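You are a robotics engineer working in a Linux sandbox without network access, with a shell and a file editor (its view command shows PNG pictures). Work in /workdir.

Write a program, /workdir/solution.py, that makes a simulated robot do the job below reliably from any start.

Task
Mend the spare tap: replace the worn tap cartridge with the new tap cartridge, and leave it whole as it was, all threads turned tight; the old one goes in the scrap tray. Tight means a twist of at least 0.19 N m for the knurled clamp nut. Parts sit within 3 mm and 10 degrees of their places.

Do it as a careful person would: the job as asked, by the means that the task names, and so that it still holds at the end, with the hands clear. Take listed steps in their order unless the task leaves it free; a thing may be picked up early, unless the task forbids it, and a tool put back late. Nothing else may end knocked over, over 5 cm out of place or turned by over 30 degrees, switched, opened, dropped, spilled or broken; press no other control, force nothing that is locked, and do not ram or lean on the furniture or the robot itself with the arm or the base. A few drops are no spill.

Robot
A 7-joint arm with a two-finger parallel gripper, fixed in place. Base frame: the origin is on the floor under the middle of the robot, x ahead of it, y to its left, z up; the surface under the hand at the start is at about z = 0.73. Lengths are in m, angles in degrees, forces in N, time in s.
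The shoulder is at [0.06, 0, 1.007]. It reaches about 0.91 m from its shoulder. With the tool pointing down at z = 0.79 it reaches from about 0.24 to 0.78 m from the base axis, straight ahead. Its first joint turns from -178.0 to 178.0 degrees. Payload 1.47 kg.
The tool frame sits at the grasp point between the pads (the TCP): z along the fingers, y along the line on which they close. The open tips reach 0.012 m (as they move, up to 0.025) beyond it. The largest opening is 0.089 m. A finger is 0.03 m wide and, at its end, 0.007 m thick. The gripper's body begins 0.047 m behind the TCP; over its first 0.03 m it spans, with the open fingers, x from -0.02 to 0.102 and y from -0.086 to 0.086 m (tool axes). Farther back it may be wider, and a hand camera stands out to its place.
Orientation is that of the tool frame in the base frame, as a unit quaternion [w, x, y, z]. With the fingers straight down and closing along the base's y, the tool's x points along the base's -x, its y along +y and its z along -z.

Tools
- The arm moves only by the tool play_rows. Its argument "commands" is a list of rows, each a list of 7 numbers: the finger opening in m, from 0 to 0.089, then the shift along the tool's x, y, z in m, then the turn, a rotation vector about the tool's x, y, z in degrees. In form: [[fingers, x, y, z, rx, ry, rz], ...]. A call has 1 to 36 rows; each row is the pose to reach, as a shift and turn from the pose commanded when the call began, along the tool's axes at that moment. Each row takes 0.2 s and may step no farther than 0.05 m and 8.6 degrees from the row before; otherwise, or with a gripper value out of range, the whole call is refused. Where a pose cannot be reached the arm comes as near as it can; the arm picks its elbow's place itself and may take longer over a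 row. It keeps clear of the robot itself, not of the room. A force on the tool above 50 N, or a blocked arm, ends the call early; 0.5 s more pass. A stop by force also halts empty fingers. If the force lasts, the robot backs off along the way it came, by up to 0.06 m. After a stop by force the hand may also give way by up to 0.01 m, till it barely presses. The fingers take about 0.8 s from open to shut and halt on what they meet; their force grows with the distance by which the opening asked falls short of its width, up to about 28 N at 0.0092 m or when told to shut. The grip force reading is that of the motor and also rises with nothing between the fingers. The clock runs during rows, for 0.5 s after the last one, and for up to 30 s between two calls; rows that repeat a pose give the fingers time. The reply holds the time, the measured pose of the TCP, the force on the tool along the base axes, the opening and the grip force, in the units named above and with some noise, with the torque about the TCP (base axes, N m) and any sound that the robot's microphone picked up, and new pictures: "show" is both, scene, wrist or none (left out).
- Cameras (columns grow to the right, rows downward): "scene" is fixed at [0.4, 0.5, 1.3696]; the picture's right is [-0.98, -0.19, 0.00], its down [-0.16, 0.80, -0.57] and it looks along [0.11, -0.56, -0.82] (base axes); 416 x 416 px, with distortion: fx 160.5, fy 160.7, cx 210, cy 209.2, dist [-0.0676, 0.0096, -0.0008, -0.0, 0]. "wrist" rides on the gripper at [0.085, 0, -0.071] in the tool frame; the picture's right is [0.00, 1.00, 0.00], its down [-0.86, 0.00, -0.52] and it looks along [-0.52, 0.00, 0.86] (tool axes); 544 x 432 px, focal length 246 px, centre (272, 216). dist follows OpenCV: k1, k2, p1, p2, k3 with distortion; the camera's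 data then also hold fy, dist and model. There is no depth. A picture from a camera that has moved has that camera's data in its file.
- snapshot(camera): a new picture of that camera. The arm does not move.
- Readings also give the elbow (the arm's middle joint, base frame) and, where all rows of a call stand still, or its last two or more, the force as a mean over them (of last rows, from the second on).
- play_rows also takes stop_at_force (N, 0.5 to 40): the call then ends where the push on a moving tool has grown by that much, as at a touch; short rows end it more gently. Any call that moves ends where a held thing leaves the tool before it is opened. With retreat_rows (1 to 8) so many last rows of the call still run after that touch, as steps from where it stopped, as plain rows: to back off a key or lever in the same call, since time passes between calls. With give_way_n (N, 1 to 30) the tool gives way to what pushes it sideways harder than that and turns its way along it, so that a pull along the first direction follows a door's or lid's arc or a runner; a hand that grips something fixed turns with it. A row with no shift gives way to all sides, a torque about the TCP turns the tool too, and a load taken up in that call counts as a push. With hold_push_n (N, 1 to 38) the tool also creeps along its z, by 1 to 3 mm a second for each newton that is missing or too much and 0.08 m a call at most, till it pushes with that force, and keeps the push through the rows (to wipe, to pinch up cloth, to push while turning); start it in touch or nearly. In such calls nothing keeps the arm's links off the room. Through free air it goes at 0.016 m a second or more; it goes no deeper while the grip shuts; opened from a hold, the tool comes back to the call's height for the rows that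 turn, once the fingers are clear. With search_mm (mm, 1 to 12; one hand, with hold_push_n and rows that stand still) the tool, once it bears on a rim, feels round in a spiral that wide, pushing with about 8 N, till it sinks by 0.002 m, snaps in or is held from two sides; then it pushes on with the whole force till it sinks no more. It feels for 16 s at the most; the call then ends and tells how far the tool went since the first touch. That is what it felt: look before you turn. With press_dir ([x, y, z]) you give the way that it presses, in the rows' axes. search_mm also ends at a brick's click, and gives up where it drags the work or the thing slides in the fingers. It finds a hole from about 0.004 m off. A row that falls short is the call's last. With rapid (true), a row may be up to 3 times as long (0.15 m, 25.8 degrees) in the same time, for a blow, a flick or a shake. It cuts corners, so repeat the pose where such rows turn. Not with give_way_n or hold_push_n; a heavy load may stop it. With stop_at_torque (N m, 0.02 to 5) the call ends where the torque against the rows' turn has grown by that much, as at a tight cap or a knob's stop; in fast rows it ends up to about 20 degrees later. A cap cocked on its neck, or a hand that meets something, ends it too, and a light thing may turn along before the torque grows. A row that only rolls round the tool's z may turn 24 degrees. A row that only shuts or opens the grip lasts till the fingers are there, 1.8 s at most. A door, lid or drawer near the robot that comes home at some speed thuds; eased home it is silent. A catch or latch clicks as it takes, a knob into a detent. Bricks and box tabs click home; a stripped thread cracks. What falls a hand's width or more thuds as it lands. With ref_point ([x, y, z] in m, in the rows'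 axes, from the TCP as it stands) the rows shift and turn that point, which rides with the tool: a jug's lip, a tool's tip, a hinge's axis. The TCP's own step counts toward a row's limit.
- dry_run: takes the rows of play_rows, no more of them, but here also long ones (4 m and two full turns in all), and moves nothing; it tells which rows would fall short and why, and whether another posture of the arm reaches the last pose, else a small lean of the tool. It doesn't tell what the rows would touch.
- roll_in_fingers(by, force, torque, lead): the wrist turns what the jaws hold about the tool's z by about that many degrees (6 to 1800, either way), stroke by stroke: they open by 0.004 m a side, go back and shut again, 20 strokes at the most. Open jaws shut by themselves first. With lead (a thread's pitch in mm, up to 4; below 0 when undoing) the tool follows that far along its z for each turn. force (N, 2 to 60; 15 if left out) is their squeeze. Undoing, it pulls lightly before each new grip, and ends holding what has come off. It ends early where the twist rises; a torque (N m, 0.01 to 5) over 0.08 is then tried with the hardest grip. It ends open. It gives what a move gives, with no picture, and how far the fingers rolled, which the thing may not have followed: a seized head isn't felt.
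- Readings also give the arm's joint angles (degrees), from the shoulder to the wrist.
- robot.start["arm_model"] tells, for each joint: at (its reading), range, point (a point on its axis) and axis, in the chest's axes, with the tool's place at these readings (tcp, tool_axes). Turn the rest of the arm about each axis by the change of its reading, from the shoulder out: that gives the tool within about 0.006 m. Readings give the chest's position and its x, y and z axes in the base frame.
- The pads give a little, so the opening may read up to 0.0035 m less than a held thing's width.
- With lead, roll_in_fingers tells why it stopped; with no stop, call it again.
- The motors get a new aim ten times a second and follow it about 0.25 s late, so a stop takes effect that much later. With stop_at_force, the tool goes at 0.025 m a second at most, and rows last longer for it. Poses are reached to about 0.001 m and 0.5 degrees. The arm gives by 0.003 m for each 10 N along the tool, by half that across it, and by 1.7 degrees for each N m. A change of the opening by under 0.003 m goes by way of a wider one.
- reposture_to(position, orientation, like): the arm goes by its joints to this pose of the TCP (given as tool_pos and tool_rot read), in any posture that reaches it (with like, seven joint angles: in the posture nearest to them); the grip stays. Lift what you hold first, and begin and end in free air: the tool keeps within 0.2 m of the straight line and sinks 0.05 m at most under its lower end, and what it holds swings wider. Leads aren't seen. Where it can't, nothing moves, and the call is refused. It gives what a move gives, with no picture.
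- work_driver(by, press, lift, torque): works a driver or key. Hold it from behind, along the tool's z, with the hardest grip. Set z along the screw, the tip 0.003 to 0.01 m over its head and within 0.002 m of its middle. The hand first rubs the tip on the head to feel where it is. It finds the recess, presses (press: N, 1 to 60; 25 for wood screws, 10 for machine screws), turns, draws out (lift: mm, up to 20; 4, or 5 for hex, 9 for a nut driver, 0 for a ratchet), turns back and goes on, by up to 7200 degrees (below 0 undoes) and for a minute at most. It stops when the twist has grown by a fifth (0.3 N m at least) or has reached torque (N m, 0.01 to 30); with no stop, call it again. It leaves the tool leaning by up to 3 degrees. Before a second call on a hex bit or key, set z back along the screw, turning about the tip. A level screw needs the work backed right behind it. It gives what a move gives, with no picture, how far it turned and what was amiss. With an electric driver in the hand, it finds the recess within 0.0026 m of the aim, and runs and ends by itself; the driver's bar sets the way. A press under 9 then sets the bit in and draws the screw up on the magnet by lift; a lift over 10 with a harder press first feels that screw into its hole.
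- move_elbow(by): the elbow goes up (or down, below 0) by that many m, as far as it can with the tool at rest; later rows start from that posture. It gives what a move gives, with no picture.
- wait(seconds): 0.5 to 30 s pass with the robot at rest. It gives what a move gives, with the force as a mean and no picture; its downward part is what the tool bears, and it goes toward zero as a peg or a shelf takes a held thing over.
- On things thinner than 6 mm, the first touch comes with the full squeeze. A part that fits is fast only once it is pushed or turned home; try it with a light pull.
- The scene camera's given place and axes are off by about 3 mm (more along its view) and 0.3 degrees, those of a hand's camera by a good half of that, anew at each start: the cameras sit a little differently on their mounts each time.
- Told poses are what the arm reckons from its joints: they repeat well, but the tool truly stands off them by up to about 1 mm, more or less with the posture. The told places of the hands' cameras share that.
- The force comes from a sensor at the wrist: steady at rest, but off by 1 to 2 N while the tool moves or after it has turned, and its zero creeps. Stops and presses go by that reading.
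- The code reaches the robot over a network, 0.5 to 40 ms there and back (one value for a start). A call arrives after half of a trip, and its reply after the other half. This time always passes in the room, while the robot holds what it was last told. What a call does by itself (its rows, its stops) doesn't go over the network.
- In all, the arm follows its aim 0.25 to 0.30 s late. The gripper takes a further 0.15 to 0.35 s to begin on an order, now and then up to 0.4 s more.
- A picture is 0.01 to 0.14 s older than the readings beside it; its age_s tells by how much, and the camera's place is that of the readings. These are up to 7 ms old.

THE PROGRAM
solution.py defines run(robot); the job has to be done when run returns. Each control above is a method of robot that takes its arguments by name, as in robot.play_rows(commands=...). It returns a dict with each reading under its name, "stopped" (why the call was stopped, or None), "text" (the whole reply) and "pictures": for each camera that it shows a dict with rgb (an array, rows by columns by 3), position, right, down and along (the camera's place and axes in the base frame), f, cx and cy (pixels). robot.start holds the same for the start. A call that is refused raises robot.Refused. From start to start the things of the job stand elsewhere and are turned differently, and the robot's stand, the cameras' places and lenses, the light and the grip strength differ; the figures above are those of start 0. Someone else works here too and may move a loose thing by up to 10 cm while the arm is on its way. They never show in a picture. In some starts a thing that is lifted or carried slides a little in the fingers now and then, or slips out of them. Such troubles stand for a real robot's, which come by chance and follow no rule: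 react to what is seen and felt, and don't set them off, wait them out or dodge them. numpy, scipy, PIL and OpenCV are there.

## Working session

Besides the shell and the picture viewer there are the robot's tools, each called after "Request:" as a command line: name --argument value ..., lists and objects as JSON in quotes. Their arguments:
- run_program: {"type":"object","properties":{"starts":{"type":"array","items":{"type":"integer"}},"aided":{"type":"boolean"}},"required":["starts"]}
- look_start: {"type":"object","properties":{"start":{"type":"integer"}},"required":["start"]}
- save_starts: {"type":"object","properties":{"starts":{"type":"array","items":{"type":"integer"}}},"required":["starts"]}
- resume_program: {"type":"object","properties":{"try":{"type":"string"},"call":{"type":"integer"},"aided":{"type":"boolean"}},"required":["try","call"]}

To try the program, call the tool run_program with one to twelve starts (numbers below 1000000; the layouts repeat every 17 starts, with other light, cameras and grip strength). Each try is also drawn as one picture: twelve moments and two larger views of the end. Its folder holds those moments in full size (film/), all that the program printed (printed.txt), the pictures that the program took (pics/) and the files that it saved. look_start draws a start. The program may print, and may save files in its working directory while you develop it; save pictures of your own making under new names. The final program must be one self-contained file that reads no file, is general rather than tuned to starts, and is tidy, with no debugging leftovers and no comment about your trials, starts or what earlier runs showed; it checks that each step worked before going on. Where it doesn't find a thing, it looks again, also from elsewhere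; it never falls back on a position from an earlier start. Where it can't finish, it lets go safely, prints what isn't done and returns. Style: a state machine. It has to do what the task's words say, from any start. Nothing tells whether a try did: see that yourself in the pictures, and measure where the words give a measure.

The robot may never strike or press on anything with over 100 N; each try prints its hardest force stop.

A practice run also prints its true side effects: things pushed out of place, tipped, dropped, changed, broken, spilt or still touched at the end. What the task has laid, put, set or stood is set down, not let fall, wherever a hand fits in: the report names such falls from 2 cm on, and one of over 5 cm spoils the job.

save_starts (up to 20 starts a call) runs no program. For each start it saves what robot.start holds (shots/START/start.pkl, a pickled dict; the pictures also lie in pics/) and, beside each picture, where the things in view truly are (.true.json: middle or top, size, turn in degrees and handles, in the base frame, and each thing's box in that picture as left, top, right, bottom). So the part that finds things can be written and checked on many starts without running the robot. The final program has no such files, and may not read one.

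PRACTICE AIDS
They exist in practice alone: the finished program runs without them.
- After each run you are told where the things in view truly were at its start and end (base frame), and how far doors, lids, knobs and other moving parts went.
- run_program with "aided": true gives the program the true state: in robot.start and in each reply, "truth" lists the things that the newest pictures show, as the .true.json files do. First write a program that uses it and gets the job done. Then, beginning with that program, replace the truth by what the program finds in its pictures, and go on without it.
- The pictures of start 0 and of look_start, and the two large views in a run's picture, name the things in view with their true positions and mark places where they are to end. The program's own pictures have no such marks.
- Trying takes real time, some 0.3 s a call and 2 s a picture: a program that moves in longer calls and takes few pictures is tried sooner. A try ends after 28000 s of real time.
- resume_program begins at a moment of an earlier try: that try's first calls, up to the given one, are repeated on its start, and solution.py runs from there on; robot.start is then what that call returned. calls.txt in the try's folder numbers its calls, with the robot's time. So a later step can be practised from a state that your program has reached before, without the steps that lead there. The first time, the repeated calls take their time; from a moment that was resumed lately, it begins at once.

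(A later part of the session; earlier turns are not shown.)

Request:
run_program --starts '[82,83,84,85,86,87,88,89,90,91]' --aided true

```text
start 82: the program ran to its end; ended at 1394 s after 616 calls; force stops 0; side effects: tr cover on the floor; picture: runs/029_start82/film.png
truly, at the start (base frame, m): tap cartridge middle [0.444, 0.227, 0.764], turned -126.0 degrees; tap cover middle [0.485, 0.35, 0.836], turned -90.0 degrees; tap handle middle [0.456, 0.35, 0.873], turned -90.0 degrees; scrap top [0.603, 0.053, 0.734], turned -100.0 degrees
truly, at the end (base frame, m): knurled clamp nut middle [0.485, 0.35, 0.834], turned -109.0 degrees; tap cover middle [0.248, 1.037, 0.025], turned -94.0 degrees; tap handle middle [0.477, 0.166, 0.743], turned 172.0 degrees; worn tap cartridge middle [0.601, 0.055, 0.768], turned -90.0 degrees; scrap top [0.603, 0.053, 0.734], turned -100.0 degrees; pump barrel middle [0.425, -0.035, 0.792], turned 0.0 degrees; drying block middle [0.425, -0.101, 0.752], turned 90.0 degrees; scrap tray middle [0.603, 0.053, 0.742], turned -100.0 degrees; tap leaflet middle [0.665, 0.365, 0.863], turned -95.0 degrees; pump head middle [0.52, -0.126, 0.741], turned 0.0 degrees; pump piston middle [0.425, -0.17, 0.759], turned 0.0 degrees
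SEAT: it slipped out of the fingers
The clamp nut is tight: it took 0.33 N m.
SEAT: it slipped out of the fingers
LOCATE: the cover is nowhere to be seen
LOCATE: the cover is nowhere to be seen
LOCATE: the cover is nowhere to be seen
Not done: fit the cover; fit the handle

start 83: the program ran to its end; ended at 765 s after 398 calls; force stops 0; side effects: none; picture: runs/029_start83/film.png
truly, at the start (base frame, m): tap cartridge middle [0.388, 0.258, 0.764], turned -106.0 degrees; tap cover middle [0.385, 0.35, 0.836], turned -90.0 degrees; tap handle middle [0.356, 0.35, 0.873], turned -90.0 degrees; scrap top [0.483, 0.063, 0.734], turned -119.0 degrees
truly, at the end (base frame, m): tap cover middle [0.385, 0.35, 0.836], turned -93.0 degrees; tap handle middle [0.356, 0.35, 0.873], turned -91.0 degrees; worn tap cartridge middle [0.497, 0.069, 0.745], turned -115.0 degrees; scrap top [0.483, 0.063, 0.734], turned -119.0 degrees; tap leaflet middle [0.583, 0.374, 0.863], turned -92.0 degrees
SCRAP: it slipped out of the fingers
The clamp nut is tight: it took 0.31 N m.
SEAT: it slipped out of the fingers
The tap is mended and the worn cartridge is in the scrap tray.

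start 84: the program ran to its end; ended at 847 s after 392 calls; force stops 0; side effects: none; picture: runs/029_start84/film.png
truly, at the start (base frame, m): tap cartridge middle [0.405, 0.449, 0.764], turned 13.0 degrees; tap cover middle [0.485, 0.5, 0.836], turned -90.0 degrees; tap handle middle [0.456, 0.5, 0.873], turned -90.0 degrees; scrap top [0.453, 0.275, 0.734], turned 28.0 degrees; pump barrel middle [0.425, 0.115, 0.792], turned 0.0 degrees; valve ball middle [0.425, 0.064, 0.761], turned 0.0 degrees; pump piston middle [0.425, -0.02, 0.759], turned 0.0 degrees; dispenser jar middle [0.45, -0.12, 0.782], turned -90.0 degrees; pump spring middle [0.425, 0.024, 0.749], turned 0.0 degrees; drying block middle [0.425, 0.049, 0.752], turned 90.0 degrees; pump head middle [0.52, 0.024, 0.741], turned 0.0 degrees; dispenser leaflet middle [0.679, -0.12, 0.863], turned -90.0 degrees
truly, at the end (base frame, m): tap cover middle [0.485, 0.5, 0.836], turned -90.0 degrees; tap handle middle [0.456, 0.5, 0.873], turned -90.0 degrees; worn tap cartridge middle [0.45, 0.275, 0.768], turned -90.0 degrees; scrap top [0.453, 0.275, 0.734], turned 28.0 degrees; tap leaflet middle [0.644, 0.398, 0.863], turned -94.0 degrees; scrap tray middle [0.453, 0.275, 0.742], turned 28.0 degrees
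SEAT: it slipped out of the fingers
The clamp nut is tight: it took 0.35 N m.
SEAT: it slipped out of the fingers
The tap is mended and the worn cartridge is in the scrap tray.

start 85: the program ran to its end; ended at 1512 s after 678 calls; force stops 0; side effects: none; picture: runs/029_start85/film.png
truly, at the start (base frame, m): tap cartridge middle [0.358, 0.536, 0.764], turned -17.0 degrees; tap cover middle [0.385, 0.45, 0.836], turned -90.0 degrees; tap handle middle [0.356, 0.45, 0.873], turned -90.0 degrees; scrap top [0.538, 0.146, 0.734], turned -62.0 degrees; tap leaflet middle [0.568, 0.497, 0.863], turned -88.0 degrees; pump barrel middle [0.325, 0.065, 0.792], turned 0.0 degrees
truly, at the end (base frame, m): tap cover middle [0.385, 0.45, 0.836], turned -38.0 degrees; tap handle middle [0.356, 0.451, 0.873], turned -91.0 degrees; scrap top [0.538, 0.146, 0.734], turned -62.0 degrees; tap leaflet middle [0.573, 0.495, 0.863], turned -89.0 degrees
PUT_ASIDE: it slipped out of the fingers
STAND_UP: the fingers met something on the way down
SEAT: it slipped out of the fingers
STAND_UP: it slipped out of the fingers
STAND_UP: it slipped out of the fingers
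The clamp nut is tight: it took 0.54 N m.
SEAT: it slipped out of the fingers
The tap is mended and the worn cartridge is in the scrap tray.

start 86: the program ran to its end; ended at 915 s after 442 calls; force stops 0; side effects: none; picture: runs/029_start86/film.png
truly, at the start (base frame, m): tap cartridge middle [0.493, 0.181, 0.764], turned -3.0 degrees; tap cover middle [0.485, 0.3, 0.836], turned -90.0 degrees; tap handle middle [0.456, 0.3, 0.873], turned -90.0 degrees; scrap top [0.556, 0.009, 0.734], turned -109.0 degrees
truly, at the end (base frame, m): tap cover middle [0.485, 0.3, 0.836], turned -90.0 degrees; tap handle middle [0.456, 0.3, 0.873], turned -91.0 degrees; worn tap cartridge middle [0.553, 0.008, 0.768], turned -90.0 degrees; scrap top [0.556, 0.009, 0.734], turned -109.0 degrees; tap leaflet middle [0.658, 0.301, 0.863], turned -90.0 degrees
SEAT: it slipped out of the fingers
PICK_UP: the clamp nut is no longer where it was seen
SEAT: it slipped out of the fingers
The clamp nut is tight: it took 0.33 N m.
The tap is mended and the worn cartridge is in the scrap tray.

start 87: the program ran to its end; ended at 871 s after 441 calls; force stops 0; side effects: none; picture: runs/029_start87/film.png
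truly, at the start (base frame, m): tap cartridge middle [0.462, -0.048, 0.764], turned 115.0 degrees; tap cover middle [0.661, 0.046, 0.836], turned -135.0 degrees; tap handle middle [0.641, 0.067, 0.873], turned -135.0 degrees; scrap top [0.477, -0.22, 0.734], turned -142.0 degrees
truly, at the end (base frame, m): tap cover middle [0.661, 0.046, 0.836], turned -135.0 degrees; tap handle middle [0.641, 0.067, 0.873], turned -135.0 degrees; worn tap cartridge middle [0.476, -0.219, 0.768], turned -135.0 degrees; scrap top [0.477, -0.22, 0.734], turned -142.0 degrees; tap leaflet middle [0.78, -0.073, 0.863], turned -137.0 degrees
PUT_ASIDE: it slipped out of the fingers
SCRAP: it slipped out of the fingers
The clamp nut is tight: it took 0.53 N m.
PICK_UP: the handle is no longer where it was seen
The tap is mended and the worn cartridge is in the scrap tray.

start 88: the program ran to its end; ended at 1102 s after 529 calls; force stops 0; side effects: none; picture: runs/029_start88/film.png
truly, at the start (base frame, m): tap cartridge middle [0.472, 0.154, 0.764], turned 46.0 degrees; tap cover middle [0.535, 0.35, 0.836], turned -90.0 degrees; tap handle middle [0.506, 0.35, 0.873], turned -90.0 degrees; scrap top [0.649, 0.017, 0.734], turned -79.0 degrees; pump barrel middle [0.475, -0.035, 0.792], turned 0.0 degrees; valve ball middle [0.475, -0.086, 0.761], turned 0.0 degrees; drying block middle [0.475, -0.101, 0.752], turned 90.0 degrees; pump spring middle [0.475, -0.126, 0.749], turned 0.0 degrees; pump piston middle [0.475, -0.17, 0.759], turned 0.0 degrees; pump head middle [0.57, -0.126, 0.741], turned 0.0 degrees; scrap tray middle [0.649, 0.017, 0.742], turned -79.0 degrees; dispenser jar middle [0.5, -0.27, 0.782], turned -90.0 degrees
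truly, at the end (base frame, m): tap cover middle [0.535, 0.35, 0.836], turned -89.0 degrees; tap handle middle [0.506, 0.349, 0.873], turned -89.0 degrees; worn tap cartridge middle [0.648, 0.018, 0.768], turned 170.0 degrees; scrap top [0.649, 0.017, 0.734], turned -79.0 degrees; tap leaflet middle [0.69, 0.322, 0.863], turned -92.0 degrees
SEAT: it slipped out of the fingers
STAND_UP: it slipped out of the fingers
The clamp nut is tight: it took 0.34 N m.
SEAT: it slipped out of the fingers
STAND_UP: it slipped out of the fingers
The tap is mended and the worn cartridge is in the scrap tray.

start 89: the program ran to its end; ended at 1005 s after 484 calls; force stops 0; side effects: none; picture: runs/029_start89/film.png
truly, at the start (base frame, m): tap cartridge middle [0.454, -0.013, 0.764], turned 87.0 degrees; tap cover middle [0.435, 0.3, 0.836], turned -90.0 degrees; tap handle middle [0.406, 0.3, 0.873], turned -90.0 degrees; scrap top [0.586, 0.002, 0.734], turned -101.0 degrees; tap leaflet middle [0.606, 0.312, 0.863], turned -84.0 degrees
truly, at the end (base frame, m): tap cover middle [0.435, 0.3, 0.836], turned -90.0 degrees; tap handle middle [0.406, 0.3, 0.873], turned -90.0 degrees; worn tap cartridge middle [0.584, 0.004, 0.768], turned -112.0 degrees; scrap top [0.586, 0.002, 0.734], turned -101.0 degrees; tap leaflet middle [0.606, 0.312, 0.863], turned -84.0 degrees
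SCRAP: it slipped out of the fingers
SEAT: it slipped out of the fingers
The clamp nut is tight: it took 0.35 N m.
SEAT: the cover does not go home
The tap is mended and the worn cartridge is in the scrap tray.

start 90: the program ran to its end; ended at 1106 s after 492 calls; force stops 0; side effects: none; picture: runs/029_start90/film.png
truly, at the start (base frame, m): tap cartridge middle [0.118, 0.411, 0.764], turned 94.0 degrees; tap cover middle [0.06, 0.555, 0.836], turned -45.0 degrees; tap handle middle [0.04, 0.535, 0.873], turned -45.0 degrees; scrap top [0.33, 0.398, 0.734], turned -56.0 degrees
truly, at the end (base frame, m): tap cover middle [0.06, 0.555, 0.836], turned -40.0 degrees; tap handle middle [0.04, 0.535, 0.873], turned -45.0 degrees; worn tap cartridge middle [0.328, 0.398, 0.768], turned -45.0 degrees; scrap top [0.33, 0.398, 0.734], turned -56.0 degrees; tap leaflet middle [0.187, 0.694, 0.863], turned -49.0 degrees
PUT_ASIDE: it slipped out of the fingers
The clamp nut is tight: it took 0.33 N m.
SEAT: it slipped out of the fingers
The tap is mended and the worn cartridge is in the scrap tray.

start 91: the program ran to its end; ended at 945 s after 474 calls; force stops 0; side effects: none; picture: runs/029_start91/film.png
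truly, at the start (base frame, m): tap cartridge middle [0.6, 0.276, 0.764], turned -71.0 degrees; tap cover middle [0.585, 0.4, 0.836], turned -90.0 degrees; tap handle middle [0.556, 0.4, 0.873], turned -90.0 degrees; scrap top [0.653, 0.115, 0.734], turned -119.0 degrees; pump barrel middle [0.525, 0.015, 0.792], turned 0.0 degrees; valve ball middle [0.525, -0.036, 0.761], turned 0.0 degrees; drying block middle [0.525, -0.051, 0.752], turned 90.0 degrees; pump spring middle [0.525, -0.076, 0.749], turned 0.0 degrees; pump piston middle [0.525, -0.12, 0.759], turned 0.0 degrees; scrap tray middle [0.653, 0.115, 0.742], turned -119.0 degrees; pump head middle [0.62, -0.076, 0.741], turned 0.0 degrees
truly, at the end (base frame, m): tap cover middle [0.585, 0.4, 0.836], turned -42.0 degrees; tap handle middle [0.556, 0.4, 0.873], turned -90.0 degrees; worn tap cartridge middle [0.649, 0.116, 0.768], turned -90.0 degrees; scrap top [0.653, 0.115, 0.734], turned -119.0 degrees; tap leaflet middle [0.789, 0.438, 0.863], turned -90.0 degrees
SEAT: it slipped out of the fingers
The clamp nut is tight: it took 0.32 N m.
SEAT: it slipped out of the fingers
The tap is mended and the worn cartridge is in the scrap tray.
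```

```bash
cd /workdir; grep -n "does not go home" -B22 -A14 runs/029_start89/log.txt | grep -v "PIC$\|fit 0.[01]" | cut -c1-200
```

```text
612-396 check_seat/top_on_tap/feel t835 434.2 300.8 885.4 a -38 -0 1 F 0.0 0.0 0.1 T 0.0 w22.0 J 29 122 -5 50 -99
613-397 check_seat/top_on_tap/feel t839 434.4 300.7 873.0 a -38 -0 0 F -0.1 -0.1 0.5 T 0.0 w22.0 J 29 123 -6 48 -99 stopped in row 15: TOUCH
614-398 check_seat/top_on_tap t839 434.2 300.8 885.0 a -38 -0 1 F 0.0 0.1 0.1 T 0.0 w22.0 J 29 122 -5 49 -99
615-== DECIDE cover call 398 cpu 105
616-== PICK_UP cover call 398 cpu 105
617-399 pick_up/grip t841 434.5 300.9 885.1 a -38 -0 1 F 0.0 0.2 0.1 T -0.01 w70.5 J 29 122 -5 49 -99
618-400 pick_up/travel t844 405.3 401.4 805.0 a -113 0 -0 F -0.2 0.2 -0.1 T -0.01 w70.5 J 20 114 -12 42 -9
620-      fit 0.69 cover 405.1 401.3 748.0 yaw -140 tilt 0 | err 0.1 1.3 0.0 yaw -0 truetilt 0 free 2 0.0s
621-402 pick_up t845 404.7 402.0 800.2 a -113 0 -0 F -0.1 0.0 0.3 T 0.0 w70.5 J 20 114 -12 42 -9
622-403 pick_up/reach_down/centre_on t846 405.4 400.9 800.1 a -113 0 -0 F -0.2 0.3 0.1 T 0.0 w70.5 J 20 114 -12 42 -9
623-404 pick_up/reach_down/centre_on t847 405.3 401.0 800.1 a -113 0 -0 F -0.3 0.3 0.1 T 0.0 w70.5 J 20 114 -12 42 -9
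624-405 pick_up/reach_down/feel t850 404.8 401.3 760.4 a -113 0 -0 F 0.0 0.0 -0.1 T -0.01 w70.5 J 18 114 -15 37 -7
626-407 pick_up/close_on/grip t852 404.8 401.1 760.2 a -113 0 -0 F 0.0 0.1 0.2 T 0.0 w48.7 J 18 114 -15 37 -7
627-408 pick_up/back_off t853 405.0 401.8 778.8 a -113 0 -0 F 0.0 -0.2 -0.4 T -0.01 w48.7 J 19 114 -14 39 -8
628-== SEAT cover call 408 cpu 106
629-409 seat/travel t858 433.8 300.8 928.0 a -153 0 -0 F -0.3 -0.2 -0.6 T 0.0 w48.7 J 16 118 -1 57 12
630-410 seat/feel t861 433.9 301.2 884.1 a -153 0 -0 F 0.1 0.0 0.3 T 0.0 w48.7 J 16 122 -2 50 13
631-411 seat/centre_on t862 434.3 300.4 884.4 a -153 0 -0 F 0.0 0.0 0.1 T 0.0 w48.7 J 16 122 -2 50 13
632-412 seat/feel t863 434.4 300.4 877.8 a -153 0 -0 F -0.4 -0.4 0.6 T -0.01 w48.7 J 16 122 -3 49 13 stopped in row 6: TOUCH
633-413 seat t875 433.4 298.9 872.6 a -156 3 -2 F -0.1 0.0 0.7 T 0.0 w48.7 J 16 126 -1 43 14 the tool went since the first touch: [-0.001, -0.0017, -0.0051] stopped in row 5: it sank and bears again, 
634:!! Trouble the cover does not go home
635-== RECOVER cover call 413 cpu 106
636-414 recover/rest t877 433.5 298.9 872.6 a -156 3 -2 F 0.1 -0.1 0.2 T 0.0 w48.7 J 16 126 -1 43 14
637-415 recover/back_off t880 433.1 299.3 932.7 a -156 3 -2 F 0.1 -0.1 -0.3 T 0.0 w48.7 J 16 122 0 53 13
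638-== STAND_UP cover call 415 cpu 106
639-416 stand_up/put_right/upend/free_place/find_place/travel t885 414.8 390.5 800.2 a -96 0 -0 F 0.3 -0.1 -0.1 T 0.0 w48.7 J 20 114 -12 42 -27
646-418 stand_up/put_right/upend/set_down/travel t887 415.2 390.6 784.9 a -96 0 -0 F 0.2 -0.2 0.0 T 0.02 w48.7 J 20 114 -14 40 -27
647-419 stand_up/put_right/upend/set_down/feel t890 415.3 390.7 763.6 a -96 0 -0 F 0.2 0.2 0.4 T -0.03 w48.7 J 19 114 -15 37 -26 stopped in row 13: TOUCH
648-420 stand_up/put_right/upend/let_go/grip t892 415.3 390.7 763.5 a -96 0 -0 F 0.2 0.1 0.0 T -0.03 w70.8 J 19 114 -15 37 -26
```

```bash
cd /workdir; grep -n "^!! " -B4 runs/029_start85/log.txt runs/029_start88/log.txt -h | grep -v "PIC$\|fit 0.[01]" | cut -c1-200; grep -h "leant\|leaned" runs/029_*/log.txt | cut -c1-200
```

```text
108-90 pull_off/feel t150 386.3 450.0 908.0 a 180 -0 0 F 0.1 0.0 -0.5 T 0.0 w40.0 J -6 101 2 58 52 heard: pop
109-91 pull_off/back_off t152 386.3 449.9 928.3 a 180 -0 0 F 0.0 -0.1 -0.6 T -0.01 w40.0 J -6 99 2 61 52
110-== PUT_ASIDE handle call 91 cpu 39
111-92 put_aside/free_place/find_place/travel t155 387.5 369.8 894.7 a 155 -0 0 F 0.3 0.3 -0.5 T 0.0 w0.0 J -9 118 2 52 72 heard: thud stopped in row 13: the held thing left the tool
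112:!! Slipped it slipped out of the fingers
--
176-123 stand_up/pinch/travel t263 436.5 352.4 806.4 a 68 -0 -40 F -2.0 4.3 -1.8 T -0.28 w27.1 J 30 122 -71 54 -138
178-125 stand_up/pinch/reach_down/centre_on t263 436.4 352.1 806.7 a 68 -0 -40 F -1.9 4.2 -1.9 T -0.28 w27.1 J 30 122 -71 54 -138
179-126 stand_up/pinch/reach_down/feel t265 437.2 352.0 793.7 a 68 -0 -40 F 0.4 -0.5 0.4 T 0.01 w27.1 J 29 121 -73 53 -137 stopped in row 6: TOUCH
180:!! Trouble the fingers met something on the way down
--
443-278 pick_up/back_off t638 361.3 538.4 821.3 a -112 0 0 F -0.1 -0.2 -0.2 T -0.01 w8.0 J 2 89 -1 53 -6
444-== SEAT new cartridge call 278 cpu 132
445-      DROP
446-281 seat/travel t642 365.0 526.8 891.4 a -121 0 0 F -0.1 -0.3 -0.1 T 0.0 w0.0 J 0 88 0 61 1
447:!! Slipped it slipped out of the fingers
--
549-342 stand_up/put_right/upend/free_place/find_place/travel/raise_elbow/reposture t792 356.8 586.3 759.7 a 162 58 0 F -2.1 -1.8 1.2 T 0.32 w24.4 J -24 68 -38 66 121
550-343 stand_up/put_right/upend/free_place/find_place/travel/raise_elbow/reposture t794 357.5 585.7 759.6 a 162 58 0 F -2.1 -1.9 1.3 T 0.33 w24.4 J -12 67 -49 70 125
551-344 stand_up/put_right/upend/free_place/find_place/travel/raise_elbow/reposture t794 357.3 586.3 759.6 a 162 58 0 F -2.3 -2.0 1.4 T 0.34 w24.4 J 0 66 -59 75 128
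552-345 stand_up/put_right/upend/free_place/find_place/travel t799 362.7 571.3 799.8 a -115 0 -0 F -0.2 0.5 -0.2 T 0.0 w0.0 J 36 78 -32 60 14 stopped in row 20: the held thing left the tool
553:!! Slipped it slipped out of the fingers
--
604-382 stand_up/put_right/upend/free_place/find_place/travel/raise_elbow/reposture t883 357.8 587.9 759.5 a 158 58 0 F -2.3 -1.7 1.5 T 0.32 w24.4 J -24 61 -34 71 120
605-383 stand_up/put_right/upend/free_place/find_place/travel/raise_elbow/reposture t884 357.7 586.9 759.5 a 158 58 0 F -2.3 -2.0 2.1 T 0.35 w24.4 J -13 60 -45 75 124
606-384 stand_up/put_right/upend/free_place/find_place/travel/raise_elbow/reposture t885 357.9 587.3 759.5 a 158 58 0 F -2.3 -2.0 1.6 T 0.35 w24.4 J 0 59 -56 80 127
607-385 stand_up/put_right/upend/free_place/find_place/travel t890 361.2 573.9 801.5 a -121 0 0 F -0.1 0.4 -0.1 T -0.01 w0.0 J 35 77 -31 60 19 stopped in row 20: the held thing left the tool
608:!! Slipped it slipped out of the fingers
--
836-566 pick_up/back_off t1264 366.3 260.2 778.6 a -129 0 0 F -0.1 0.3 -0.3 T -0.02 w48.8 J -7 143 2 28 -12
837-== SEAT cover call 566 cpu 201
838-      DROP
839-569 seat/travel t1269 372.3 317.3 809.0 a -129 0 0 F 0.2 0.0 0.1 T 0.0 w0.0 J -5 133 1 35 -6
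840:!! Slipped it slipped out of the fingers
--
280-209 pick_up/back_off t398 470.7 155.8 820.7 a -42 0 0 F 0.2 0.1 -0.9 T 0.0 w8.0 J 16 134 -3 37 -114
281-== SEAT new cartridge call 209 cpu 44
282-      DROP
283-212 seat/travel t405 513.1 285.2 910.8 a -134 0 0 F -0.1 -0.1 -0.3 T 0.01 w0.0 J 12 107 -3 57 -10
284:!! Slipped it slipped out of the fingers
--
341-240 stand_up/put_right/upend/let_go/grip t482 467.8 507.2 761.6 a -44 -0 -0 F 0.2 -0.4 0.0 T -0.01 w32.3 J 3 78 -3 52 -83
342-241 stand_up/put_right/upend t486 460.9 513.8 762.4 a -44 -32 0 F 0.3 0.1 0.0 T -0.02 w32.3 J -11 66 -22 66 -63
343-242 stand_up/put_right/upend/close_on/grip t487 460.3 514.6 762.8 a -43 -32 0 F 0.2 0.3 0.2 T -0.04 w24.8 J -11 66 -23 66 -63
344-243 stand_up/put_right/upend/free_place/find_place/travel t492 460.3 512.8 790.4 a -59 -24 0 F -0.1 0.3 0.0 T -0.02 w0.0 J -9 58 -13 74 -57 stopped in row 7: the held thing left the tool
345:!! Slipped it slipped out of the fingers
--
577-428 pick_up/back_off t850 502.4 159.9 775.3 a 90 -0 -0 F -0.1 0.2 -0.9 T 0.0 w40.0 J -33 127 21 34 93
578-== SEAT handle call 428 cpu 90
579-      DROP
580-431 seat/travel t857 521.2 273.8 905.5 a 144 -0 -0 F -0.6 0.1 -0.5 T 0.0 w0.0 J -23 107 8 57 60
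581:!! Slipped it slipped out of the fingers
--
625-456 stand_up/pinch/reach_down/feel t928 557.3 231.2 761.0 a -8 -16 0 F -0.3 0.4 0.0 T -0.02 w50.4 J 27 118 -52 28 -104
626-457 stand_up/pinch/close_on/grip t930 557.4 231.2 761.5 a -8 -16 0 F -0.3 0.4 0.9 T -0.02 w39.2 J 27 118 -52 28 -104
627-458 stand_up/pinch/back_off t933 556.9 231.3 809.1 a -8 -16 0 F 0.2 -0.1 -0.3 T 0.01 w39.2 J 33 119 -44 32 -111
628-459 stand_up/put_right/free_place/find_place/travel t938 530.9 208.6 810.9 a -108 0 0 F -0.4 0.7 -0.2 T 0.02 w0.0 J 25 117 -14 42 -38 stopped in row 18: the held thing left the tool
629:!! Slipped it slipped out of the fingers
```

```bash
cd /workdir; sed -n '470,680p' runs/029_start85/log.txt | grep -v "PIC$\|fit 0.[01]\|locate/\|cover\|handle\|nut\|tray\|centre_on" | cut -c1-190
```

```text
      fit 0.53 new cartridge 456.5 532.0 742.5 yaw -98 tilt 90 | err 0.5 -0.0 1.5 yaw -0 truetilt 90 free 3 1.6s
      fit 0.53 new cartridge 456.5 532.0 742.5 yaw -98 tilt 90 | err 0.5 -0.0 1.5 yaw -0 truetilt 90 free 3 1.2s
      fit 0.53 new cartridge 456.5 532.0 742.5 yaw -98 tilt 90 | err 0.5 -0.0 1.5 yaw -0 truetilt 90 free 3 1.0s
      fit 0.54 new cartridge 456.4 532.0 742.4 yaw -9 tilt 90 | err 0.4 -0.0 1.4 yaw 89 truetilt 90 free 6 4.1s
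== DECIDE new cartridge call 296 cpu 145
== STAND_UP new cartridge call 296 cpu 145
297 stand_up/pinch/grip t688 458.3 547.5 915.4 a 114 0 0 F -0.2 0.2 0.0 T -0.01 w88.3 J -27 55 21 78 110
298 stand_up/pinch/travel t694 456.8 536.2 906.0 a -81 -0 0 F -0.6 0.7 -0.3 T 0.0 w88.3 J 0 63 0 72 -45
299 stand_up/pinch/travel t697 456.0 530.8 805.8 a -8 -0 -0 F -1.7 2.3 -1.0 T 0.02 w88.3 J 12 72 -10 59 -113
      fit 0.50 new cartridge 456.4 531.8 742.5 yaw -98 tilt 90 | err 0.4 -0.2 1.5 yaw 0 truetilt 90 free 3 0.0s
305 stand_up/pinch/reach_down/feel t703 455.4 533.0 758.2 a -8 -0 0 F -2.0 -0.1 3.1 T 0.09 w88.8 J 11 73 -11 54 -112
306 stand_up/pinch/close_on/grip t705 456.3 531.7 757.8 a -8 0 0 F -0.7 0.1 2.7 T 0.02 w68.1 J 11 73 -11 54 -113
307 stand_up/pinch/back_off t710 421.2 551.7 815.6 a -8 0 0 F -0.1 0.0 -0.4 T 0.0 w68.1 J 13 73 -11 60 -109
308 stand_up/put_right/free_place/find_place/travel t714 374.1 545.6 797.2 a -67 0 0 F 1.2 -1.5 0.2 T -0.01 w68.1 J 2 85 -1 52 -51
310 stand_up/put_right/set_down/travel t715 374.1 545.5 782.2 a -67 0 0 F 1.3 -1.4 0.5 T -0.01 w68.1 J 2 85 -2 51 -51
311 stand_up/put_right/set_down/feel t719 374.4 546.2 757.9 a -67 0 0 F 0.0 -0.1 0.4 T 0.0 w68.1 J 2 85 -2 48 -51 stopped in row 15: TOUCH
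312 stand_up/put_right/let_go/grip t720 374.4 546.2 758.0 a -67 0 0 F 0.0 -0.2 0.1 T 0.0 w80.0 J 2 85 -2 48 -51
313 stand_up t722 373.7 545.9 802.6 a -67 0 0 F -0.1 0.2 0.1 T 0.0 w80.0 J 2 85 -2 53 -51
== LOCATE new cartridge call 313 cpu 147
      fit 0.53 new cartridge 374.9 546.4 742.5 yaw -158 tilt 90 | err 0.9 1.4 1.5 yaw -0 truetilt 90 free 3 0.9s
      fit 0.53 new cartridge 374.9 546.4 742.5 yaw -158 tilt 90 | err 0.9 1.4 1.5 yaw -0 truetilt 90 free 3 1.2s
      fit 0.53 new cartridge 374.9 546.4 742.5 yaw -158 tilt 90 | err 0.9 1.4 1.5 yaw -0 truetilt 90 free 3 1.1s
      fit 0.49 new cartridge 374.9 546.8 742.5 yaw -158 tilt 90 | err 0.9 1.8 1.5 yaw 0 truetilt 90 free 3 1.2s
      fit 0.49 new cartridge 374.9 546.8 742.5 yaw -158 tilt 90 | err 0.9 1.8 1.5 yaw 0 truetilt 90 free 3 1.0s
      fit 0.49 new cartridge 374.9 546.8 742.5 yaw -158 tilt 90 | err 0.9 1.8 1.5 yaw 0 truetilt 90 free 3 1.1s
      fit 0.49 new cartridge 374.9 546.8 742.5 yaw -158 tilt 90 | err 0.9 1.8 1.5 yaw 0 truetilt 90 free 3 0.9s
== DECIDE new cartridge call 326 cpu 157
== STAND_UP new cartridge call 326 cpu 157
327 stand_up/pinch/grip t757 389.9 552.1 844.7 a -1 0 -0 F -1.0 1.4 -0.6 T 0.0 w47.1 J 20 78 -15 62 -111
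328 stand_up/pinch/travel t763 382.4 550.0 812.7 a -158 -0 0 F 1.3 -1.2 0.6 T -0.02 w47.1 J -9 82 7 55 33
      fit 0.50 new cartridge 375.1 547.0 742.5 yaw -158 tilt 90 | err 1.1 2.0 1.5 yaw 0 truetilt 90 free 3 0.0s
331 stand_up/pinch/reach_down/feel t767 383.6 549.7 762.8 a -158 -0 0 F 0.2 0.0 0.2 T 0.0 w47.1 J -8 82 8 50 33
332 stand_up/pinch/close_on/grip t768 383.7 549.6 762.6 a -158 -0 0 F 0.3 0.2 0.0 T 0.0 w24.4 J -8 83 8 50 33
333 stand_up/pinch/back_off t770 383.4 549.1 790.3 a -158 -0 0 F 0.1 -0.1 -0.5 T 0.0 w24.4 J -8 83 7 53 33
334 stand_up/put_right/upend/free_place/find_place/travel t778 373.1 580.6 802.3 a 162 0 0 F 0.0 -0.1 -0.3 T 0.0 w24.4 J -15 73 13 59 73
336 stand_up/put_right/upend/set_down/travel t780 373.9 580.2 787.1 a 162 -0 0 F 0.1 -0.4 -0.1 T 0.0 w24.4 J -16 73 15 58 72
337 stand_up/put_right/upend/set_down/feel t783 373.4 580.1 762.4 a 162 0 0 F 0.1 0.0 0.0 T 0.0 w24.4 J -16 74 15 55 71 stopped in row 15: TOUCH
338 stand_up/put_right/upend/let_go/grip t784 373.4 580.1 762.4 a 162 0 0 F 0.0 -0.1 -0.3 T 0.0 w32.0 J -16 74 15 55 71
339 stand_up/put_right/upend t789 357.1 586.2 759.7 a 161 58 -1 F -2.0 -2.0 1.3 T 0.34 w32.0 J -45 70 -15 59 111
340 stand_up/put_right/upend/close_on/grip t790 357.1 586.2 759.6 a 161 58 -1 F -1.8 -1.9 1.1 T 0.34 w24.4 J -45 70 -15 59 111
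341 stand_up/put_right/upend/free_place/find_place/travel/raise_elbow/reposture t792 357.5 585.9 759.6 a 161 58 -0 F -2.4 -2.0 1.9 T 0.32 w24.4 J -34 69 -27 62 117
342 stand_up/put_right/upend/free_place/find_place/travel/raise_elbow/reposture t792 356.8 586.3 759.7 a 162 58 0 F -2.1 -1.8 1.2 T 0.32 w24.4 J -24 68 -38 66 121
343 stand_up/put_right/upend/free_place/find_place/travel/raise_elbow/reposture t794 357.5 585.7 759.6 a 162 58 0 F -2.1 -1.9 1.3 T 0.33 w24.4 J -12 67 -49 70 125
344 stand_up/put_right/upend/free_place/find_place/travel/raise_elbow/reposture t794 357.3 586.3 759.6 a 162 58 0 F -2.3 -2.0 1.4 T 0.34 w24.4 J 0 66 -59 75 128
345 stand_up/put_right/upend/free_place/find_place/travel t799 362.7 571.3 799.8 a -115 0 -0 F -0.2 0.5 -0.2 T 0.0 w0.0 J 36 78 -32 60 14 stopped in row 20: the held thing left the tool
!! Slipped it slipped out of the fingers
== RECOVER new cartridge call 345 cpu 163
== LOCATE new cartridge call 347 cpu 163
      fit 0.53 new cartridge 298.1 584.0 742.5 yaw -123 tilt 90 | err 2.1 -1.0 1.5 yaw -1 truetilt 90 free 3 1.3s
      fit 0.53 new cartridge 298.1 584.0 742.5 yaw -123 tilt 90 | err 2.1 -1.0 1.5 yaw -1 truetilt 90 free 3 1.2s
      fit 0.53 new cartridge 298.1 584.0 742.5 yaw -123 tilt 90 | err 2.1 -1.0 1.5 yaw -1 truetilt 90 free 3 1.4s
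      fit 0.52 new cartridge 298.3 584.0 742.5 yaw -122 tilt 90 | err 2.3 -1.0 1.5 yaw -0 truetilt 90 free 3 1.1s
      fit 0.52 new cartridge 298.3 584.0 742.5 yaw -122 tilt 90 | err 2.3 -1.0 1.5 yaw -0 truetilt 90 free 3 1.0s
      fit 0.52 new cartridge 298.3 584.0 742.5 yaw -122 tilt 90 | err 2.3 -1.0 1.5 yaw -0 truetilt 90 free 3 1.4s
      fit 0.52 new cartridge 298.3 584.0 742.5 yaw -122 tilt 90 | err 2.3 -1.0 1.5 yaw -0 truetilt 90 free 3 1.2s
== DECIDE new cartridge call 363 cpu 173
== STAND_UP new cartridge call 363 cpu 173
364 stand_up/pinch/grip t846 307.1 597.2 845.3 a 128 -0 0 F 0.0 -0.1 0.2 T 0.01 w47.1 J -24 77 18 62 109
365 stand_up/pinch/travel t850 303.0 591.9 812.7 a -122 0 -0 F -0.1 -0.1 0.2 T 0.0 w47.1 J -3 81 2 55 8
      fit 0.55 new cartridge 298.0 584.2 742.5 yaw -123 tilt 90 | err 2.0 -0.8 1.5 yaw -1 truetilt 90 free 3 0.0s
371 stand_up/pinch/reach_down/feel t856 302.9 591.7 762.5 a -122 0 -0 F -0.2 -0.1 0.1 T 0.01 w47.1 J -4 82 4 50 7
372 stand_up/pinch/close_on/grip t857 303.0 591.7 762.6 a -122 0 -0 F 0.1 -0.1 0.4 T 0.0 w24.4 J -4 82 4 50 7
373 stand_up/pinch/back_off t859 302.9 591.9 780.4 a -122 0 -0 F 0.1 -0.1 -0.7 T -0.01 w24.4 J -4 82 4 52 7
374 stand_up/put_right/upend/free_place/find_place/travel t869 373.3 580.9 802.0 a 158 0 0 F 0.1 -0.2 -0.4 T -0.01 w24.4 J -18 73 16 59 75
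376 stand_up/put_right/upend/set_down/travel t870 373.3 581.2 787.6 a 158 0 0 F 0.2 -0.2 -0.2 T -0.01 w24.4 J -18 73 16 58 75
377 stand_up/put_right/upend/set_down/feel t874 374.1 581.1 762.6 a 158 0 0 F 0.0 -0.2 0.5 T -0.01 w24.4 J -19 73 18 55 74 stopped in row 15: TOUCH
378 stand_up/put_right/upend/let_go/grip t875 373.2 580.4 762.7 a 158 0 0 F 0.1 0.0 -0.2 T 0.0 w32.0 J -19 74 18 55 74
379 stand_up/put_right/upend t879 357.1 587.8 759.7 a 158 58 0 F -2.2 -2.0 1.5 T 0.36 w32.0 J -46 62 -11 66 110
380 stand_up/put_right/upend/close_on/grip t881 357.0 587.8 759.5 a 158 58 0 F -2.2 -2.0 1.4 T 0.34 w24.4 J -46 62 -11 66 110
381 stand_up/put_right/upend/free_place/find_place/travel/raise_elbow/reposture t882 358.1 587.1 759.6 a 158 58 0 F -2.5 -2.2 2.4 T 0.35 w24.4 J -35 62 -24 68 116
382 stand_up/put_right/upend/free_place/find_place/travel/raise_elbow/reposture t883 357.8 587.9 759.5 a 158 58 0 F -2.3 -1.7 1.5 T 0.32 w24.4 J -24 61 -34 71 120
383 stand_up/put_right/upend/free_place/find_place/travel/raise_elbow/reposture t884 357.7 586.9 759.5 a 158 58 0 F -2.3 -2.0 2.1 T 0.35 w24.4 J -13 60 -45 75 124
384 stand_up/put_right/upend/free_place/find_place/travel/raise_elbow/reposture t885 357.9 587.3 759.5 a 158 58 0 F -2.3 -2.0 1.6 T 0.35 w24.4 J 0 59 -56 80 127
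385 stand_up/put_right/upend/free_place/find_place/travel t890 361.2 573.9 801.5 a -121 0 0 F -0.1 0.4 -0.1 T -0.01 w0.0 J 35 77 -31 60 19 stopped in row 20: the held thing left the tool
!! Slipped it slipped out of the fingers
== RECOVER new cartridge call 385 cpu 180
== LOCATE new cartridge call 387 cpu 180
      fit 0.48 new cartridge 336.8 515.1 742.5 yaw -176 tilt 90 | err 0.8 1.1 1.5 yaw 0 truetilt 90 free 3 1.0s
      fit 0.48 new cartridge 336.8 515.1 742.5 yaw -176 tilt 90 | err 0.8 1.1 1.5 yaw 0 truetilt 90 free 3 0.8s
      fit 0.48 new cartridge 336.8 515.1 742.5 yaw -176 tilt 90 | err 0.8 1.1 1.5 yaw 0 truetilt 90 free 3 0.8s
      fit 0.51 new cartridge 336.8 515.4 742.5 yaw -176 tilt 90 | err 0.8 1.4 1.5 yaw -0 truetilt 90 free 3 1.1s
      fit 0.51 new cartridge 336.8 515.4 742.5 yaw -176 tilt 90 | err 0.8 1.4 1.5 yaw -0 truetilt 90 free 3 1.3s
      fit 0.29 new cartridge 368.6 517.6 742.5 yaw 4 tilt 90 | err 32.6 3.6 1.5 yaw -180 truetilt 90 free 3 1.2s
== DECIDE new cartridge call 403 cpu 188
== STAND_UP new cartridge call 403 cpu 188
404 stand_up/pinch/grip t933 353.2 516.5 845.5 a 121 0 0 F 0.1 0.2 0.0 T 0.0 w46.7 J -22 94 14 55 110
405 stand_up/pinch/travel t939 340.9 518.1 815.0 a -73 -0 -0 F -0.4 0.9 0.0 T 0.0 w46.7 J 8 97 -6 49 -41
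406 stand_up/pinch/travel t943 335.1 520.4 815.3 a 13 -31 -18 F -1.3 1.8 -0.9 T -0.08 w46.7 J 8 97 -48 60 -85
      fit 0.43 new cartridge 335.9 515.5 742.5 yaw -175 tilt 90 | err -0.1 1.5 1.5 yaw 1 truetilt 90 free 3 0.0s
412 stand_up/pinch/reach_down/feel t949 334.8 519.4 764.9 a 13 -31 -18 F -0.2 0.0 -0.1 T 0.0 w46.7 J 7 96 -51 56 -80
413 stand_up/pinch/close_on/grip t951 334.7 520.3 766.6 a 13 -31 -18 F -0.4 -0.6 3.4 T 0.0 w24.8 J 8 96 -50 56 -80
414 stand_up/pinch/back_off t953 334.9 519.7 794.8 a 13 -31 -18 F 0.2 0.0 -0.2 T -0.02 w24.8 J 8 97 -49 58 -83
415 stand_up/put_right/upend/free_place/find_place/travel t961 337.1 551.8 799.6 a -157 8 0 F 1.0 -2.2 1.2 T 0.01 w24.8 J -9 97 0 41 42
416 stand_up/put_right/upend/free_place/find_place/travel t964 338.5 561.4 811.4 a 153 50 0 F -0.2 -4.2 1.7 T 0.42 w24.8 J -42 74 -12 67 110
418 stand_up/put_right/upend/set_down/travel/raise_elbow/reposture t965 337.1 561.1 810.8 a 153 50 0 F -0.1 -3.8 1.7 T 0.37 w24.8 J -32 73 -22 69 115
419 stand_up/put_right/upend/set_down/travel/raise_elbow/reposture t966 338.1 561.2 810.5 a 153 50 0 F 0.1 -4.2 1.6 T 0.4 w24.8 J -21 73 -31 72 120
420 stand_up/put_right/upend/set_down/travel/raise_elbow/reposture t967 337.2 562.2 811.3 a 153 50 0 F -0.4 -4.1 1.8 T 0.41 w24.8 J -11 72 -40 75 123
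421 stand_up/put_right/upend/set_down/travel/raise_elbow/reposture t968 337.1 561.5 809.7 a 153 50 0 F -0.1 -3.8 2.0 T 0.38 w24.8 J -2 71 -46 78 126
422 stand_up/put_right/upend/set_down/travel t970 338.2 561.6 796.0 a 153 50 0 F -0.3 -3.7 1.9 T 0.39 w24.8 J -2 71 -46 77 127
423 stand_up/put_right/upend/set_down/feel t973 338.0 561.5 771.9 a 153 50 0 F 0.1 -0.1 0.8 T -0.01 w24.8 J -2 70 -46 76 128 stopped in row 15: TOUCH
424 stand_up/put_right/upend/let_go/grip t974 338.0 561.5 771.8 a 153 50 0 F 0.1 0.0 0.2 T -0.01 w46.7 J -2 70 -46 76 128
425 stand_up t976 337.3 560.7 816.4 a 153 50 0 F -0.1 -0.2 -0.4 T 0.0 w46.7 J -2 72 -46 78 126
== LOCATE new cartridge call 425 cpu 191
      fit 0.49 new cartridge 354.4 549.1 764.1 yaw -46 tilt 0 | err 1.4 -1.9 0.1 yaw -55 truetilt 0 free 3 1.0s
      fit 0.49 new cartridge 352.4 551.8 764.1 yaw 117 tilt 0 | err -0.6 0.8 0.1 yaw 108 truetilt 0 free 3 1.2s
```

```bash
cd /workdir; for r in 021 023 024 025 026 027 029; do for d in runs/${r}_*; do [ -f $d/log.txt ] && grep "left the tool" $d/log.txt | grep -v '^!!' | sed "s|^|${d#runs/} |" | awk '{printf "%s %s %s %s z%s a %s %s %s ", $1,$2,$3,$4,$7,$9,$10,$11; for(i=25;i<=NF;i++) printf "%s ",$i; print ""}' | cut -c1-170; done; done; for r in 023 024 027 029; do echo $r upend-swings $(cat runs/${r}_*/log.txt | grep -c "upend/close_on") pinches $(cat runs/${r}_*/log.txt | grep -c "pinch/close_on"); done
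```

```text
021_start39 90 pull_off/back_off t147 z928.1 a -135 0 0 heard: thud stopped in row 2: the held thing left the tool 
023_start32 247 pull_off/back_off t562 z927.4 a -15 -1 0 stopped in row 5: the held thing left the tool 
023_start33 321 seat/travel t649 z832.6 a -100 -0 -0 stopped in row 8: the held thing left the tool 
024_start43 356 recover/back_off t673 z783.8 a 147 -0 -0 stopped in row 1: the held thing left the tool 
024_start44 134 stand_up/put_right/upend/free_place/find_place/travel t262 z789.6 a 169 0 -0 stopped in row 26: the held thing left the tool 
024_start44 136 recover/back_off t266 z796.1 a 170 0 -0 stopped in row 1: the held thing left the tool 
024_start47 116 stand_up/put_right/upend/free_place/find_place/travel t243 z842.6 a -84 -0 0 stopped in row 9: the held thing left the tool 
024_start52 351 stand_up/put_right/upend/set_down/feel t781 z789.6 a -52 26 0 stopped in row 8: the held thing left the tool 
024_start55 355 stand_up/put_right/upend/free_place/find_place/travel t760 z805.6 a 141 49 -0 stopped in row 36: the held thing left the tool 
024_start55 357 recover/back_off t763 z809.6 a 142 49 0 stopped in row 1: the held thing left the tool 
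026_start65 175 scrap/find_place/travel t352 z935.0 a 180 -0 0 stopped in row 27: the held thing left the tool 
026_start65 360 seat/travel t743 z818.1 a 119 0 -0 stopped in row 12: the held thing left the tool 
027_start74 275 stand_up/put_right/free_place/find_place/travel t550 z810.3 a 98 -0 -0 stopped in row 7: the held thing left the tool 
029_start85 92 put_aside/free_place/find_place/travel t155 z894.7 a 155 -0 0 heard: thud stopped in row 13: the held thing left the tool 
029_start85 345 stand_up/put_right/upend/free_place/find_place/travel t799 z799.8 a -115 0 -0 stopped in row 20: the held thing left the tool 
029_start85 385 stand_up/put_right/upend/free_place/find_place/travel t890 z801.5 a -121 0 0 stopped in row 20: the held thing left the tool 
029_start88 243 stand_up/put_right/upend/free_place/find_place/travel t492 z790.4 a -59 -24 0 stopped in row 7: the held thing left the tool 
029_start88 459 stand_up/put_right/free_place/find_place/travel t938 z810.9 a -108 0 0 stopped in row 18: the held thing left the tool 
023 upend-swings 9 pinches 11
024 upend-swings 34 pinches 18
027 upend-swings 4 pinches 13
029 upend-swings 8 pinches 22
```

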